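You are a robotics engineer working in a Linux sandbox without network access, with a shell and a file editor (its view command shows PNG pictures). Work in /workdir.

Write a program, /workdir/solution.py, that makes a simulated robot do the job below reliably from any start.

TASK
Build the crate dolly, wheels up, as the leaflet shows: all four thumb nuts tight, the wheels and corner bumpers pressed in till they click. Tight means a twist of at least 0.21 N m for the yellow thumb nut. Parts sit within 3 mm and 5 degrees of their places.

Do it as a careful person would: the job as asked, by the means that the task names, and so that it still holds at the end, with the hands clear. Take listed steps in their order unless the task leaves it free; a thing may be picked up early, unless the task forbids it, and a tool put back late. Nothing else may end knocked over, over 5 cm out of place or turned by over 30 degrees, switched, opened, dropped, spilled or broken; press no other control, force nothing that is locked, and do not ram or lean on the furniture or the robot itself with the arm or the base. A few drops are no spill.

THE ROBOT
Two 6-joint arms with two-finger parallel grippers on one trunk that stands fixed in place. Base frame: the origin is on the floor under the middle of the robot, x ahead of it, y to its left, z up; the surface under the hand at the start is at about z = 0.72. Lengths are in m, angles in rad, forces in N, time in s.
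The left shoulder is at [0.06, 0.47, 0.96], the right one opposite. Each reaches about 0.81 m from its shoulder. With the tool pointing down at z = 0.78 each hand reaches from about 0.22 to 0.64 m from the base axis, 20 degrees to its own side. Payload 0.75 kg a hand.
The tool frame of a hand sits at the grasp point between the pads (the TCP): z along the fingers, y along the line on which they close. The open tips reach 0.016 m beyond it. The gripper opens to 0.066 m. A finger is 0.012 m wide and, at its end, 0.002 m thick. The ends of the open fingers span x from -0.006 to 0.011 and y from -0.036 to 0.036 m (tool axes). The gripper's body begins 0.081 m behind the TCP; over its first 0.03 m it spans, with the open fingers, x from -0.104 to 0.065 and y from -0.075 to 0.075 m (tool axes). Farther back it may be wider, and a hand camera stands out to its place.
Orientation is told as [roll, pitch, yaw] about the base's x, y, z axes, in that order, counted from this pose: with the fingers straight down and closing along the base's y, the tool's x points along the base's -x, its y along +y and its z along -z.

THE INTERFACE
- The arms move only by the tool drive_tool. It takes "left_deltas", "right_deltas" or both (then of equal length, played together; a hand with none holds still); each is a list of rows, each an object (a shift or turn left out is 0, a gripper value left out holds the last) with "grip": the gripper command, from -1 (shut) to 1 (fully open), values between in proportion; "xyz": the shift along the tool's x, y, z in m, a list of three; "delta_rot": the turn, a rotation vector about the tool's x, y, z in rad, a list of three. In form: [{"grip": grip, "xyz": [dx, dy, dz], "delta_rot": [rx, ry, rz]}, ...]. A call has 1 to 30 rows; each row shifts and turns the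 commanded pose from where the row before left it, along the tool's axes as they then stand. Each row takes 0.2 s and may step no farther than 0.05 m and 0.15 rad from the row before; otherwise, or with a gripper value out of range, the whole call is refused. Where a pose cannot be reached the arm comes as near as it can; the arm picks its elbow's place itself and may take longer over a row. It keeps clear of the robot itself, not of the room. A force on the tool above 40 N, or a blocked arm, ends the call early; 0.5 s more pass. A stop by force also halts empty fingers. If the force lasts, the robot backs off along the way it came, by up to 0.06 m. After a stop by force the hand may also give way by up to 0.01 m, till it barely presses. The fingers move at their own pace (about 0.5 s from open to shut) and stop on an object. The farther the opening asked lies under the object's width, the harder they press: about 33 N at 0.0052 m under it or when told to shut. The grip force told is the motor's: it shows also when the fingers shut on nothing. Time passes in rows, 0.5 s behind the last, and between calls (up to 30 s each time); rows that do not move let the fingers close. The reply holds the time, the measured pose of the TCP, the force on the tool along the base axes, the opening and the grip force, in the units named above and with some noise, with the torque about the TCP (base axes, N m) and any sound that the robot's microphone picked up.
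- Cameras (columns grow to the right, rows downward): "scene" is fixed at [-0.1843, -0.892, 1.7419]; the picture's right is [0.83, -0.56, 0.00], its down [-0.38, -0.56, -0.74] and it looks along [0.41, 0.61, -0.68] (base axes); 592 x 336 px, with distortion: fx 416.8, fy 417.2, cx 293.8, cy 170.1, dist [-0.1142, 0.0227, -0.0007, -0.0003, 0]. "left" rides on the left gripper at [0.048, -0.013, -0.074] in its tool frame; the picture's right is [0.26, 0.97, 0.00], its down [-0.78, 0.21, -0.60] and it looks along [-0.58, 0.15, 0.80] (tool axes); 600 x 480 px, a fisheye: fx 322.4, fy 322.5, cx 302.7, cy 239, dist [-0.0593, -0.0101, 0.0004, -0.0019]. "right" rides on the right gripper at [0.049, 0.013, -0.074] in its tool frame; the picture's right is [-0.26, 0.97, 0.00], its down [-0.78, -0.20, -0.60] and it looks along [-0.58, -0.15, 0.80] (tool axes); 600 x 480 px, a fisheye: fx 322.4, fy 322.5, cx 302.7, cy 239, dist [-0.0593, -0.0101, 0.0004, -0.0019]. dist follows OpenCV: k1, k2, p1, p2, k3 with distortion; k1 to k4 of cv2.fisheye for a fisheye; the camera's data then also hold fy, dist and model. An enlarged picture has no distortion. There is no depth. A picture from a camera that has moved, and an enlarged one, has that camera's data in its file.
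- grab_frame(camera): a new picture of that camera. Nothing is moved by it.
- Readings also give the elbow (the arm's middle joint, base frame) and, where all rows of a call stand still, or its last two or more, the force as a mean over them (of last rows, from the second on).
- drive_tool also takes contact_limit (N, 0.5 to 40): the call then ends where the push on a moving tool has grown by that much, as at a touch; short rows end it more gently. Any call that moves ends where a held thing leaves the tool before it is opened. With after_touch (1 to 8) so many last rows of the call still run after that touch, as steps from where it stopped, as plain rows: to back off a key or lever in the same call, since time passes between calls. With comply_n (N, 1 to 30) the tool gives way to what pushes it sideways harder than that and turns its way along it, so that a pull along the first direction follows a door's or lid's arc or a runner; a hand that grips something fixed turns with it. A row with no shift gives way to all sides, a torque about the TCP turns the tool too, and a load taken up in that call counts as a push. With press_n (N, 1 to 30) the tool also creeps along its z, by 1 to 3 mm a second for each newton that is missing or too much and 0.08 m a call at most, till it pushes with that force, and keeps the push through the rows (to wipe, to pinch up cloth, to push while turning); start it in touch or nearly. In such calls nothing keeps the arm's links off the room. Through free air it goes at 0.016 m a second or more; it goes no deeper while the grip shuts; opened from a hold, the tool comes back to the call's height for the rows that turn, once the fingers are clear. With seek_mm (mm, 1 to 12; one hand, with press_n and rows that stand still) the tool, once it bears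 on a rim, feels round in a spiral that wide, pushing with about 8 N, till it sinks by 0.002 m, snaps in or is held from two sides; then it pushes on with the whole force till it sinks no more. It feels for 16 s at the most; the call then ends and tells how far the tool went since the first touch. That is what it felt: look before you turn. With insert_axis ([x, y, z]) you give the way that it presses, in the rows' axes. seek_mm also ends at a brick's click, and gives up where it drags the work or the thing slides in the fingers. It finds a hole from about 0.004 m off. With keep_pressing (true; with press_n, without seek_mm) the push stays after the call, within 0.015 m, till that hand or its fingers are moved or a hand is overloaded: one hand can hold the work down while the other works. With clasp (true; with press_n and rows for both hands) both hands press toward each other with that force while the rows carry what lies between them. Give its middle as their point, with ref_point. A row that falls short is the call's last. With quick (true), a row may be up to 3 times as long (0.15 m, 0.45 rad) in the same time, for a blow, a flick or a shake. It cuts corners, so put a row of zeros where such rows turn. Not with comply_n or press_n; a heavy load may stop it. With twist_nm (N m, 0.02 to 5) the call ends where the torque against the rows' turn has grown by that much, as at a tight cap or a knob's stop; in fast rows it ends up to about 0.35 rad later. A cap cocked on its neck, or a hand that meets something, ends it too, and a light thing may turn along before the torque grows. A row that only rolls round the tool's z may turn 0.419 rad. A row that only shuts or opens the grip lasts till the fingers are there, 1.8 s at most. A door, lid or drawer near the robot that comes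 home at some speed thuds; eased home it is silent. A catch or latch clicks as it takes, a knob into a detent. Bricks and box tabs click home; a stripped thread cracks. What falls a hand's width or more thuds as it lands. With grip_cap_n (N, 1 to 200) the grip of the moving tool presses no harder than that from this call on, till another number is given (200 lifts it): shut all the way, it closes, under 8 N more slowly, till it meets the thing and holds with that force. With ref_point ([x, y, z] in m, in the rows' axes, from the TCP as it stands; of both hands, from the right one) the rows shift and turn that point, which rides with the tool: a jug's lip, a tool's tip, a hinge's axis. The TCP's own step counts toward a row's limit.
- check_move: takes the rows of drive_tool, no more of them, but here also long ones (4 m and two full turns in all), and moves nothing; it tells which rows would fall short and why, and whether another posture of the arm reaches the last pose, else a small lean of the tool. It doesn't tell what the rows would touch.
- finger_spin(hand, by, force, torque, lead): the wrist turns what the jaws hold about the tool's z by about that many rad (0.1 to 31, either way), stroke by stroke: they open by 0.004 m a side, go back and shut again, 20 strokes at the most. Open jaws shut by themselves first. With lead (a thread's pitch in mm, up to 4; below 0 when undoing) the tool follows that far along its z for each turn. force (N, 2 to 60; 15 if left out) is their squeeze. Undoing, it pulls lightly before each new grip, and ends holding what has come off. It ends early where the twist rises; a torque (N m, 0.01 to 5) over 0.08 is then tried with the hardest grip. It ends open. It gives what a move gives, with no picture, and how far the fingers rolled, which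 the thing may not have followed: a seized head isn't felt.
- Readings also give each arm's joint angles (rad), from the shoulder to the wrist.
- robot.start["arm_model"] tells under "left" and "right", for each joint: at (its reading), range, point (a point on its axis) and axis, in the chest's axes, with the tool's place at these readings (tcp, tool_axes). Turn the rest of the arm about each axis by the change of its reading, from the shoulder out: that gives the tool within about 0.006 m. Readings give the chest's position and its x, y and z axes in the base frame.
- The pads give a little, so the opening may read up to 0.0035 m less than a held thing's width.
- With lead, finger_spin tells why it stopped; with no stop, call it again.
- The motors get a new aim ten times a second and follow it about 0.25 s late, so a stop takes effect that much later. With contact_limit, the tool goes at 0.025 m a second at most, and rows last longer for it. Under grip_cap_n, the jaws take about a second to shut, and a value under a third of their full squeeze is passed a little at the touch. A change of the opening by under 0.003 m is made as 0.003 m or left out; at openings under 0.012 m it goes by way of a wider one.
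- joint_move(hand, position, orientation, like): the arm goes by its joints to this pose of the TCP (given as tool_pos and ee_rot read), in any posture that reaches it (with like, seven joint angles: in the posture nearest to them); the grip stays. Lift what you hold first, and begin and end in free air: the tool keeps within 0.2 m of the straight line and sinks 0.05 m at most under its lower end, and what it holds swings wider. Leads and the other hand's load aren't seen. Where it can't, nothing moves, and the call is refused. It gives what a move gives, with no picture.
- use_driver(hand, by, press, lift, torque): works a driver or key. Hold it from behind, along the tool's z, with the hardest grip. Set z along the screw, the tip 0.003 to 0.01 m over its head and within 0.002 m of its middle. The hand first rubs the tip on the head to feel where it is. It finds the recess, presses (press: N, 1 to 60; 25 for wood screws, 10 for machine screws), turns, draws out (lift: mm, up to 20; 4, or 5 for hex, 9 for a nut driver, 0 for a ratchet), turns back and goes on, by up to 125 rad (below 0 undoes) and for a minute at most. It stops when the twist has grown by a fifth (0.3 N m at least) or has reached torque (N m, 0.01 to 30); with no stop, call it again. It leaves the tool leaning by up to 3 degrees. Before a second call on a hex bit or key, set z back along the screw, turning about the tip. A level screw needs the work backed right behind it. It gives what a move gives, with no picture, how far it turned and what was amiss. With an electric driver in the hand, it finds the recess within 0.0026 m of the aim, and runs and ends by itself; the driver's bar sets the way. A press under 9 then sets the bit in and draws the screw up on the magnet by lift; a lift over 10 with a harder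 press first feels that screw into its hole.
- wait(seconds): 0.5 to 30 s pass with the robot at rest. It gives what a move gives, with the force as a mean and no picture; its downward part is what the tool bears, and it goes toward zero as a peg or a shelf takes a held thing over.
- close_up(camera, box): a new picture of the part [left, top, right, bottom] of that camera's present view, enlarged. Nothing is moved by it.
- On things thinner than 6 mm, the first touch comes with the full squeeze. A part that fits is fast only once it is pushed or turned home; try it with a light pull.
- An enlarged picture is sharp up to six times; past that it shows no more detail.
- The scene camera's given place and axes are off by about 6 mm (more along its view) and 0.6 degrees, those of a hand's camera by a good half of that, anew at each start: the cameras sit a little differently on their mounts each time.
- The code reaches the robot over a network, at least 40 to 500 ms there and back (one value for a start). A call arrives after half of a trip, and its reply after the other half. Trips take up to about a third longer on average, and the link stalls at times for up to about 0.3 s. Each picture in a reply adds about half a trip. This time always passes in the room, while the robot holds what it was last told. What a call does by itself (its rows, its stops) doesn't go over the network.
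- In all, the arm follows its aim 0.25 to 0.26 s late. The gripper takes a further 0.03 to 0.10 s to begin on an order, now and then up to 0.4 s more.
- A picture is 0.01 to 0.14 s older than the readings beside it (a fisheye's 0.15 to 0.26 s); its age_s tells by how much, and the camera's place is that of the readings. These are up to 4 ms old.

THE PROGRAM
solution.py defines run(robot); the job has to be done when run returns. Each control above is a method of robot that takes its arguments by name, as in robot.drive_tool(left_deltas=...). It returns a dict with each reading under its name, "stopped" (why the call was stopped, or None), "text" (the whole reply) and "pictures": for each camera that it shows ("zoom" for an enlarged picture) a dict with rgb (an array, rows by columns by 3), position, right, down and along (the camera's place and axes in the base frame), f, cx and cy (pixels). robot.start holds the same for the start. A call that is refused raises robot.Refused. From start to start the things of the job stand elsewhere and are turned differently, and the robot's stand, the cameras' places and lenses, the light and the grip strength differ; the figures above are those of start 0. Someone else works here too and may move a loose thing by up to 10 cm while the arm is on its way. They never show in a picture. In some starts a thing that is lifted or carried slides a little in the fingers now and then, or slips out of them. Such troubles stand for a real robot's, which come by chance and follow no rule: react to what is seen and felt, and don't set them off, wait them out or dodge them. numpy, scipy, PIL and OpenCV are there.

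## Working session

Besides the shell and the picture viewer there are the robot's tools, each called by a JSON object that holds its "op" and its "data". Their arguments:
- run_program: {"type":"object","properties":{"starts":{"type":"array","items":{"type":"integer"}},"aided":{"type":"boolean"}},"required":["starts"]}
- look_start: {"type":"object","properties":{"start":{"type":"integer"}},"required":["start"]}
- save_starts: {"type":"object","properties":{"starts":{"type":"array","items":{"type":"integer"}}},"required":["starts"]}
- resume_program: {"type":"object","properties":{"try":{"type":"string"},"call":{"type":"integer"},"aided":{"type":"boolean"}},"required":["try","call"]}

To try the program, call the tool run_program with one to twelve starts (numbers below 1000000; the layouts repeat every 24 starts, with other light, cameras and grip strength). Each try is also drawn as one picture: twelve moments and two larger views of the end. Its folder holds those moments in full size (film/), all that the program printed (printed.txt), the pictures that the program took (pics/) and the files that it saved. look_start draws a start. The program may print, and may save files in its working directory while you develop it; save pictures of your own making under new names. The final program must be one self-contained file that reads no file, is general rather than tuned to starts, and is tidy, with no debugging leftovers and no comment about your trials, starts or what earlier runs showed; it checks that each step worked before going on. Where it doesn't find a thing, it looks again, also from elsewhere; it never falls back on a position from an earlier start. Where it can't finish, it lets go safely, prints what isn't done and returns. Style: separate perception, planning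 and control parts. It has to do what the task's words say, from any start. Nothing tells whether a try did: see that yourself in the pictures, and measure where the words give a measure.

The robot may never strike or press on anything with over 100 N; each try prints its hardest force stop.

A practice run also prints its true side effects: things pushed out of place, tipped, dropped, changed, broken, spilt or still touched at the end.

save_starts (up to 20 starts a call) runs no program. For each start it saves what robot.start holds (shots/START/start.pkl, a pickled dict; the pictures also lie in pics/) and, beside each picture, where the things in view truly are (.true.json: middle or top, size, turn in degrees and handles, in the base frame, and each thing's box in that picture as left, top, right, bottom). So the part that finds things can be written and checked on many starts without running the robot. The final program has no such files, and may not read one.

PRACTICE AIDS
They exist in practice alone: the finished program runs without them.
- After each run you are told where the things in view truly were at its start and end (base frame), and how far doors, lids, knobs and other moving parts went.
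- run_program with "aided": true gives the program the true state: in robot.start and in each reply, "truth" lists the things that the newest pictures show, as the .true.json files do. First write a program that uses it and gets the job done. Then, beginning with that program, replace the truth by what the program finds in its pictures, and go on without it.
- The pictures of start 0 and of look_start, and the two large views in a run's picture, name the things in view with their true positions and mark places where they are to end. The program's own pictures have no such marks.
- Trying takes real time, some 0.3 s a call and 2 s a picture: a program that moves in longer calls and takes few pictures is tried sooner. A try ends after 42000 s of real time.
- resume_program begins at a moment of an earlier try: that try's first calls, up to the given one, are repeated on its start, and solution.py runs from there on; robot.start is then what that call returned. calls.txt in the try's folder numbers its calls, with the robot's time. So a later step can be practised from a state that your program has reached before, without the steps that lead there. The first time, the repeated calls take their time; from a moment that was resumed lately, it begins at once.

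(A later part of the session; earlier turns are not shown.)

```bash
cd /workdir; ls; ls src tmp; wc -l src/*.py
```

```text
build.py
pics
runs
shots
solution.py
src
src_018
src_020
src_021
src_022
src_022b
src_023
src_024
src_old
start0
tmp
src:
__pycache__
dev.py
devarm.py
devfit.py
devlog.py
devparts.py
devtail.py
devx.py
p0_base.py
p10_job.py
p1_shape.py
p1b_kit.py
p2_kin.py
p3_view.py
p4_belief.py
p4b_world.py
p5_hand.py
p6_sight.py
p7_room.py
p8_plan.py
p9_work.py
replay.py
xlog.py

tmp:
G.pkl
G2.pkl
G3.pkl
G4.pkl
P.pkl
__pycache__
a.png
a.txt
b.png
b.txt
body.pkl
brass.py
c1.pkl
c1.py
c2.py
c3.py
c4.py
calls.py
col.py
cols.py
e1.py
e2.py
e3.py
e4.py
e5.py
e6.py
e7.py
ed.py
f1.py
f2.py
f3.py
f4.py
fake.txt
final.py
final_check.py
finddeck.py
g1.py
g2.py
g3.py
g4.py
g5.py
g6.py
g7.py
g8.py
h1.py
h23_bumper.pkl
held_bumper.pkl
ims.pkl
l1.py
l2.py
layout0.pkl
layout1.pkl
layout10.pkl
layout11.pkl
layout12.pkl
layout13.pkl
layout14.pkl
layout15.pkl
layout16.pkl
layout17.pkl
layout18.pkl
layout19.pkl
layout2.pkl
layout20.pkl
layout21.pkl
layout22.pkl
layout23.pkl
layout3.pkl
layout4.pkl
layout5.pkl
layout6.pkl
layout7.pkl
layout8.pkl
layout9.pkl
lint.py
lv.sh
mk_lay.py
mont.py
o0.png
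o1.png
o1.txt
o2.png
o2.txt
off.py
ortho.py
p1.pkl
p1.py
p_a.txt
p_b.txt
plan_view.py
plot.py
t_a.py
t_anchor.py
t_b.py
t_b2.py
t_body.py
t_bundle.py
t_bv.py
t_c.py
t_ck.py
t_cmd.py
t_d.py
t_dbg.py
t_deck.py
t_e.py
t_fake.py
t_gs.py
t_gs2.py
t_h23.py
t_h23b.py
t_held.py
t_held2.py
t_held3.py
t_i.py
t_ins.py
t_lag.py
t_lag2.py
t_lag3.py
t_load.py
t_nuts.py
t_o.py
t_o2.py
t_ov.py
t_plan.py
t_plan2.py
t_pr.py
t_reg.py
t_s2.py
t_scan.py
t_sq.py
t_stuck.py
t_survey.py
t_trunk.py
t_tw.py
t_v.py
t_why.py
t_why2.py
t_zoom.py
tr.sh
truth.py
    23 src/dev.py
    34 src/devarm.py
    62 src/devfit.py
    27 src/devlog.py
    68 src/devparts.py
    66 src/devtail.py
   106 src/devx.py
    98 src/p0_base.py
   207 src/p10_job.py
   138 src/p1_shape.py
   199 src/p1b_kit.py
    82 src/p2_kin.py
   292 src/p3_view.py
   120 src/p4_belief.py
   162 src/p4b_world.py
   219 src/p5_hand.py
   474 src/p6_sight.py
   179 src/p7_room.py
   545 src/p8_plan.py
   543 src/p9_work.py
    31 src/replay.py
    21 src/xlog.py
  3696 total
```

```bash
cd /workdir; cat src/p4b_world.py src/p10_job.py src/devtail.py; cat tmp/off.py
```

```text
from p0_base import *
from p1b_kit import *
# ======================================================================
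# The state of the job: parts, seats, and what carries them
# ======================================================================

KINDS = ("brace", "fork", "nut", "wheel", "bumper")
UNFASTENED = {"brace": 0.0, "fork": 0.0, "nut": 7.5 * MM, "wheel": 1 * MM, "bumper": 1 * MM}
COUNTS = {"brace": 2, "fork": 4, "nut": 4, "wheel": 4, "bumper": 4}


class Part:
    """A part at a pose on the mat or the deck, or in a hand."""

    def __init__(self, kind, carrier, local, score=0.0):
        self.kind, self.carrier, self.local, self.score = kind, carrier, local, score
        self.seat, self.width, self.jaws, self.regrips = None, 0.0, FULL_WIDTH, 0
        self.twists, self.tumbled, self.absences = [], False, 0

    @property
    def held(self):
        return self.carrier not in ("mat", "deck")

    @property
    def shape(self):
        return held_shape(self.kind, self.jaws) if self.held else SHAPES[self.kind]


class Seat:
    """A place on the deck for a part."""

    carrier = "deck"

    def __init__(self, kind, name, local):
        self.kind, self.name, self.local = kind, name, local
        self.part, self.done, self.leeway, self.silent_presses = None, False, 0.0, 0
        self.is_handle = kind == "bumper" and local[0, 3] < 0

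    def __str__(self):
        return f"{self.name} {self.kind}"

    def misfit(self, local):
        """How far a part at this pose on the deck is from the seat: sideways, upwards, and in angle."""
        shift, axes = local[:3, 3] - self.local[:3, 3], self.local[:3, :3].T @ local[:3, :3]
        lean, yaw = angle_between(axes[:, 2], EZ), math.atan2(axes[1, 0], axes[0, 0])
        lean = min(lean, math.pi - lean) if self.kind == "wheel" else lean
        yaw = {"brace": wrapped(yaw, math.pi), "fork": yaw}.get(self.kind, 0)
        return math.hypot(*shift[:2]), shift[2], math.hypot(lean, yaw)

    def holds(self, local, slack=1.0):
        """Whether a part at this pose is on the seat, if not yet fastened."""
        aside, rise, angle = self.misfit(local)
        return max(aside, -rise) < 3 * MM * slack and rise < UNFASTENED[self.kind] + 2.5 * MM and angle < 0.12 * slack


def make_seats():
    rows = {1: "far", -1: "near"}
    seats = [Seat("brace", rows[sx], pose((sx * ROW, 0, 0))) for sx in rows]
    for sx, sy in CORNERS:
        name = rows[sx] + (" left" if sy > 0 else " right")
        fork = Seat("fork", name, pose((sx * ROW, sy * PIN, BRACE_THICKNESS), about_z((1 - sy) * math.pi / 2)))
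        seats += [fork,
                  Seat("nut", name, pose((sx * ROW, sy * STUD, BRACE_THICKNESS + PLATE_THICKNESS))),
                  Seat("wheel", name, fork.local @ pose((0, 0, AXLE_HEIGHT), Z_TO_X)),
                  Seat("bumper", name, pose((sx * PEG_X, sy * PEG_Y, 0)))]
    return seats


class World:
    def __init__(self, belief):
        self.belief = belief
        self.parts = []
        self.seats = make_seats()
        self.last_seen, self.dropped, self.absent = {}, set(), []
        self.deck_found = True

    @property
    def mat(self):
        return self.belief.frames["mat"]

    @property
    def deck(self):
        return self.belief.frames["deck"]

    def carrier_frame(self, carrier):
        if carrier in self.belief.frames:
            return self.belief.frames[carrier]
        return self.belief.true_tool(carrier, self.belief.angles[carrier])

    def frame(self, part):
        return self.carrier_frame(part.carrier) @ part.local

    def put(self, part, frame, carrier=None):
        part.carrier = carrier or ("deck" if self.over_deck(frame[:3, 3]) else "mat")
        part.local = inverse(self.carrier_frame(part.carrier)) @ frame

    def forget(self, part):
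        self.unseat(part)
        self.parts.remove(part)
        self.last_seen[part.kind] = self.frame(part)[:3, 3]

    def lose(self, part):
        """Forget a part that may have fallen."""
        self.forget(part)
        self.dropped.add(part.kind)

    def miss(self, part):
        """Forget a part that the hand did not find in its place."""
        self.forget(part)
        part.absences += 1
        self.absent.append(part)

    def is_at(self, part, kind, frame):
        middles = carry(frame, MIDDLES[kind]), carry(self.frame(part), MIDDLES[kind])
        return part.kind == kind and distance(*middles) < 15 * MM

    def seat(self, part, seat, rise=0.0):
        part.carrier, part.local = "deck", shifted(seat.local, rise * EZ)
        part.seat, seat.part, seat.done = seat, part, seat.kind in ("brace", "fork")
        if not self.wants(part.kind):
            self.parts = [other for other in self.parts if other.seat or other.kind != part.kind]

    def wants(self, kind):
        return any(seat.kind == kind and not seat.part for seat in self.seats)

    def unseat(self, part):
        if part.seat:
            part.seat.part, part.seat.done, part.seat = None, False, None

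    def missing(self, kind):
        return COUNTS[kind] - sum(part.kind == kind for part in self.parts)

    def loose(self, kind=None):
        return [part for part in self.parts if not (part.seat or part.held) and kind in (None, part.kind)]

    def stages(self):
        """The open seats in the leaflet's order; last come the near pegs, by which the deck is moved."""
        stages = [[seat for seat in self.seats if (seat.kind, seat.is_handle, seat.done) == (kind, last, False)]
                  for kind in KINDS for last in (False, True)]
        return [seats for seats in stages if seats]

    def over_deck(self, points):
        local = carry(inverse(self.deck), points)
        return (np.abs(local[..., :2]) < DECK_HALF).all(-1)

    def over_mat(self, points, margin=0.0):
        return (np.abs(carry(inverse(self.mat), points)[..., :2]) < MAT_HALF + margin).all(-1)

    def ground(self, points):
        """The height of the table, the mat or the deck under these points."""
        flat = np.asarray(points)[..., :2]
        deck, mat = (top[2, 3] - (flat - top[:2, 3]) @ top[:2, 2] / top[2, 2] for top in (self.deck, self.mat))
        level = np.concatenate([flat, mat[..., None]], -1)
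        return np.where(self.over_deck(level), deck, mat - MAT_THICKNESS * ~self.over_mat(level))

    def body(self, thing, margin=-0.3 * MM, weight=1.0):
        if thing in ("mat", "deck"):
            return Body(SHAPES[thing], self.belief.frames[thing], margin, weight)
        return Body(thing.shape, self.frame(thing), margin, weight)

    def bodies(self, margin=0.0, without=()):
        return [self.body(thing, margin) for thing in ("deck", *self.parts) if thing not in without]
from p9_work import *
from devlog import checkpoint  #D
from contextlib import suppress
# ======================================================================
# The job
# ======================================================================

class Scout(Skill):
    """Looks over the table from above."""

    PLACES = [(0.02, 0.12), (None, 0.10), (None, 0.30), (None, 0.50),
              (0.04, 0.50), (0.02, 0.30), (0.17, 0.30), (0.18, 0.50)]
    STANCES = [(0.22, 0.0), (0.19, 0.9), (0.26, -0.9), (0.2, 2.2)]
    MOST_LOOKS = 40

    def points(self, side):
        """Points to look at on one side: over the mat, beside it, and along the table's front."""
        x, y = self.world.mat[:2, 3]
        sign = 1 if side == "left" else -1
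        return [np.array([TABLE_LOW[0] + 0.1 if ahead is None else x + ahead, y + sign * aside, MAT_TOP])
                for ahead, aside in self.PLACES]

    def view(self, point, kinds=KINDS[1:], thorough=False, away=0.24, swing=0.0):
        """Scan the table round a point with a hand that can see there; gives the places worth a closer look."""
        point = np.r_[point[:2], max(MAT_TOP, self.world.ground(point))]
        nearer = self.rig.hands["left" if point[1] > self.world.mat[1, 3] else "right"]
        for hand in (nearer, nearer.other):
            tool = viewpoint(hand, point, away, swing)
            if tool is not None:
                hand.grip(FULL_WIDTH)
                lack = 14 * MM - Relief(self.world).gaps(tool, hand_points(hand), Relief.WIDE)
                self.mover.travel(hand, within_reach(hand.chain, shifted(tool, max(lack, 0) * EZ)))
                return self.sight.scan(self.sight.look(hand), kinds, point if thorough else None)
        return []

    def survey(self):
        for side in ("right", "left"):
            for point in self.points(side):
                with suppress(Trouble):
                    self.view(point)

    def search(self, kind, attempt):
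        """Look for a missing part, outwards from where one was seen last, and at each attempt from another side."""
        on_deck = [self.world.deck[:3, 3] + (0.06 * sx, 0.1 * sy, 0) for sx, sy in CORNERS]
        points = self.points("left") + self.points("right") + on_deck
        if kind in self.world.last_seen:
            points.insert(0, self.world.last_seen[kind])
        missing, seen = self.world.missing(kind), []
        while points and self.world.missing(kind) >= missing:
            seen.append(points.pop(0))
            with suppress(Trouble):
                for hint in self.view(seen[-1], [kind], True, *self.STANCES[attempt % len(self.STANCES)]):
                    planned = np.array(seen + points)[:, :2]
                    if len(planned) < self.MOST_LOOKS and np.linalg.norm(planned - hint[:2], axis=1).min() > 0.04:
                        note("  hint", hint * 1000)  #D
                        points.append(hint)
            points.sort(key=lambda point: distance(point[:2], seen[0][:2]) + 0.7 * distance(point[:2], seen[-1][:2]))
        return self.world.missing(kind) < missing

    def find_deck(self):
        """Look for the deck from above: near where it was, and then wherever its colour shows."""
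        views = [View(self.rig.robot.grab_frame(camera="scene")["pictures"]["scene"])]
        self.world.deck_found = True
        for side, hand in self.rig.hands.items():
            self.mover.travel(hand, viewpoint(hand, self.points(side)[0], 0.3))
            views.append(self.sight.take(hand))
            self.sight.anchor(views[-1], "mat")
            if self.sight.regain_deck(views[-1], self.world.deck):
                return
        deck = find_deck(views)
        resting = self.world.mat @ resting_deck((inverse(self.world.mat) @ deck)[:2, 3])
        guess = twisted(resting, np.r_[0, 0, 0, 0, 0, turn_vector(deck @ inverse(resting))[2]])
        if not self.sight.regain_deck(views[-1], guess):
            raise Trouble("the deck does not show")


class Job:
    MOST_STEPS, MOST_TROUBLES, MOST_IMPASSES = 200, 40, 7

    def __init__(self, robot):
        self.rig = Rig(robot)
        self.world = World(self.rig.belief)
        self.sight = Sight(self.rig, self.world)
        self.mover = Mover(self.rig, self.world)
        self.planner = Planner(self.rig.hands, self.world)
        self.scout, self.carrying, self.nudging, self.screwing, self.pressing, self.shifting = (
            skill(self.rig, self.world, self.sight, self.mover)
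            for skill in (Scout, Carrying, Nudging, Screwing, Pressing, Shifting))
        self.searches = Counter()
        self.troubles = self.unloadings = 0

    def begin(self):
        self.sight.place_deck_and_mat(self.rig.robot.start["pictures"])
        for hand in self.rig.hands.values():
            hand.restart()
        self.scout.survey()

    def build(self):
        for _ in range(self.MOST_STEPS):
            if not self.world.stages() or self.troubles >= self.MOST_TROUBLES:
                return
            checkpoint(self)  #D
            step = None
            try:
                if self.tidy_up() or self.find_missing():
                    continue
                step, self.unloadings = self.planner.next_step(self.world.stages()), 0
                note("STEP", describe(step))  #D
                if step:
                    self.planner.nudges += isinstance(step, Nudge)
                    self.skill_for(step).run(step)
                    self.planner.impasses *= not getattr(step, "seat", None)
                elif self.planner.impasses < self.MOST_IMPASSES:
                    self.reconsider()
                else:
                    return
            except (Trouble, ValueError) as trouble:  #D
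            #R except (Trouble, ValueError):
                note("TROUBLE", trouble, "" if isinstance(trouble, Trouble) else __import__("traceback").format_exc())  #D
                self.troubles += 1
                if step:
                    self.planner.blame(step)

    def skill_for(self, step):
        if isinstance(step, Fasten):
            return self.screwing if step.seat.kind == "nut" else self.pressing
        return {Carry: self.carrying, Nudge: self.nudging, Shift: self.shifting}[type(step)]

    def reconsider(self):
        """With no step in sight: look anew, in turn at the parts that are needed and at the whole table."""
        self.planner.relent()
        if self.planner.impasses % 2:
            for part in self.world.loose():
                part.score *= 0.8
            for part in self.world.loose(self.world.stages()[0][0].kind):
                self.scout.view(self.world.frame(part)[:3, 3], [part.kind], True, 0.2)
        else:
            for part in self.world.loose():
                self.world.forget(part)
            self.searches.clear()
            self.scout.survey()

    def tidy_up(self):
        """Deal with what a failed step has left: a lost load, a lost deck, a load that is still held."""
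        for hand in self.rig.hands.values():
            if hand.load and not hand.holds_load():
                self.world.lose(hand.load)
                hand.load = None
                return True
        if not self.world.deck_found:
            self.scout.find_deck()
            return True
        for hand in self.rig.hands.values():
            if hand.load:
                self.unload(hand)
                return True
        return False

    def unload(self, hand):
        """Put the load down at a free spot; failing that twice, just where it is."""
        self.unloadings += 1
        step = self.planner.spot_for_load(hand) if self.unloadings < 3 else None
        if step:
            self.carrying.put_down(hand, step.spot)
        else:
            self.carrying.abandon(hand)

    def find_missing(self):
        """Look for parts that are not accounted for; for those of later steps only once."""
        needed = self.world.stages()[0][0].kind
        for kind in KINDS:
            if self.world.missing(kind) > 0 and self.searches[kind] < (4 if kind == needed else 1):
                note("SEARCH", kind, self.searches[kind])  #D
                self.searches[kind] += 1
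                if self.scout.search(kind, self.searches[kind] - 1):
                    self.searches[kind] = 0
                return True
        return False

    def finish(self):
        """Let go of what is still held, take the hands clear, and tell what is left to do."""
        for hand in self.rig.hands.values():
            with suppress(Trouble):
                if hand.load:
                    self.carrying.abandon(hand)
                self.mover.park(hand)
        undone = [str(seat) for seat in self.world.seats if not seat.done]
        silent = [str(seat) for seat in self.world.seats if seat.silent_presses >= Pressing.MOST_PRESSES]
        print("Not done: " + ", ".join(undone) if undone else "The dolly is built.")
        if silent:
            print("Pressed with full force, but not heard to click: " + ", ".join(silent))


def describe(step):  #D
    if isinstance(step, Carry):  #D
        return "carry %s %s %s grip %d cost %.1f to %s" % (step.hand.side, step.part.kind, step.part.local[:3, 3] * 1000, GRIPS[step.part.kind].index(step.grip), step.cost, step.seat.name if step.seat else (step.spot.carrier, step.spot.local[:3, 3] * 1000))  #D
    return "fasten %s %s %s cost %.1f" % (step.hand.side, step.seat.kind, step.seat.name, step.cost) if isinstance(step, Fasten) else str(step)  #D


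def run(robot):
    cv2.setNumThreads(1)
    job = Job(robot)
    try:
        job.begin()
        job.build()
    finally:
        job.finish()


# development logging
import pickle, sys, time, types
np.set_printoptions(precision=1, suppress=True, linewidth=220)
LOG = {}


def note(*a):
    print(LOG["robot"]._n, *['%.2f' % x if isinstance(x, (float, np.floating)) else x for x in a], file=LOG["f"], flush=True)


def show(view, tag, bodies, others=()):
    LOG["k"] = LOG.get("k", 0) + 1
    image = cv2.resize(view.rgb[:, :, ::-1], None, fx=2, fy=2)
    for x, y in Outline(view, bodies, others).pixels:
        cv2.circle(image, (int(2 * x + 1), int(2 * y + 1)), 1, (0, 255, 0), -1)
    cv2.imwrite('o%04d_%s%d.jpg' % (LOG["robot"]._n, tag, LOG["k"] % 10), image, [cv2.IMWRITE_JPEG_QUALITY, 70])


def checkpoint(job):
    robot, job.rig.robot = job.rig.robot, None
    with open('s%04d.pkl' % robot._n, 'wb') as f:
        pickle.dump(job, f)
    job.rig.robot = robot
    note('CHECKPOINT t=%.0f cpu=%.0f' % (robot._time, time.process_time()))
    if job.troubles >= 12 or time.time() - robot._t > 6800:
        job.troubles = job.MOST_TROUBLES
        raise SystemExit


class Logged:
    def __init__(s, robot):
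        s._r, s.start, s.Refused, s._f = robot, robot.start, robot.Refused, open('log.pkl', 'wb')
        s._n, s._time, s._t = 0, 0, time.time()
        s._dump('start', {}, robot.start)

    def _dump(s, name, kw, r):
        r = dict(r)
        r['pictures'] = {c: {a: b for a, b in p.items() if a != 'rgb'} for c, p in r.get('pictures', {}).items()}
        pickle.dump((s._n, name, kw, r, time.time() - s._t), s._f)
        s._f.flush()

    def __getattr__(s, name):
        def call(**kw):
            if time.time() - s._t > 7500:
                raise SystemExit('wall time')
            r = getattr(s._r, name)(**kw)
            s._n, s._time = s._n + 1, r.get('time', s._time)
            s._dump(name, kw, r)
            return r
        return call


def run(robot):
    module = sys.modules['p10_job'] = types.ModuleType('p10_job')
    for name, thing in list(globals().items()):
        if isinstance(thing, type) and thing.__module__ == Job.__module__ and thing is not Job:
            thing.__module__ = 'p10_job'
            setattr(module, name, thing)
    Job.__module__, module.Job = 'p10_job', Job
    LOG.update(f=open('x.txt', 'w'), robot=Logged(robot))
    try:
        run_job(LOG["robot"])
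    except SystemExit:
        print('stopped early')
import sys,glob,pickle,json,time
sys.path.insert(0,'/workdir/src'); sys.path.insert(0,'/workdir/tmp')
from p10_job import *
import devlog
from xlog import load
from dev import overlay
from mont import montage
from t_zoom import pics
from t_h23 import clean
cv2.setNumThreads(1)
class Fake:
    def grab_frame(s,camera): return {'pictures':{camera:s.pic}}
def pic(f):
    p=json.load(open(f[:-4]+'.json')); p['rgb']=cv2.imread(f)[:,:,::-1].copy(); return p
def talk(on=True): devlog.S.f=sys.stdout if on else None
def upgrade(job):
    for p in job.world.parts: p.__dict__.setdefault('tumbled',False); p.__dict__.setdefault('jaws',.066)
    job.world.__dict__.setdefault('dropped',set()); job.rig.__dict__.setdefault('clicked',False)
    job.planner.__dict__.setdefault('impasses',round(job.planner.__dict__.pop('slack',0)*1000)); job.planner.__dict__.setdefault('may_improvise',False)
    return job
def views(run,first,last,look=True):
    d='/workdir/runs/'+run; P=pics(run) if glob.glob(d+'/pics/*') else {}
    cks=[int(f[-8:-4]) for f in glob.glob(d+'/s[0-9]*.pkl')]
    k=max(c for c in cks if c<first); job=upgrade(pickle.load(open(d+'/s%04d.pkl'%k,'rb'))); job.rig.robot=r=Fake()
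    for n,name,kw,rep,t in load(d):
        if k<n<=last:
            if name=='grab_frame':
                if kw['camera']=='scene': continue
                r.pic=pic(P[n]) if P else dict(rep['pictures'][kw['camera']],rgb=clean(d,n))
                if r.pic['rgb'] is None: continue
                v=job.sight.look(job.rig.hands[kw['camera']])
                if n>=first: yield n,job,v
            elif 'left_width' in rep: job.rig.read(rep)
def at(run,call):
    return list(views(run,call,call))[-1][1:]
def over(view,kind,frame): return overlay(view,[Body(SHAPES[kind],frame)],())
def tilt(f): return angle_between(f[:3,2],EZ)/DEG
```

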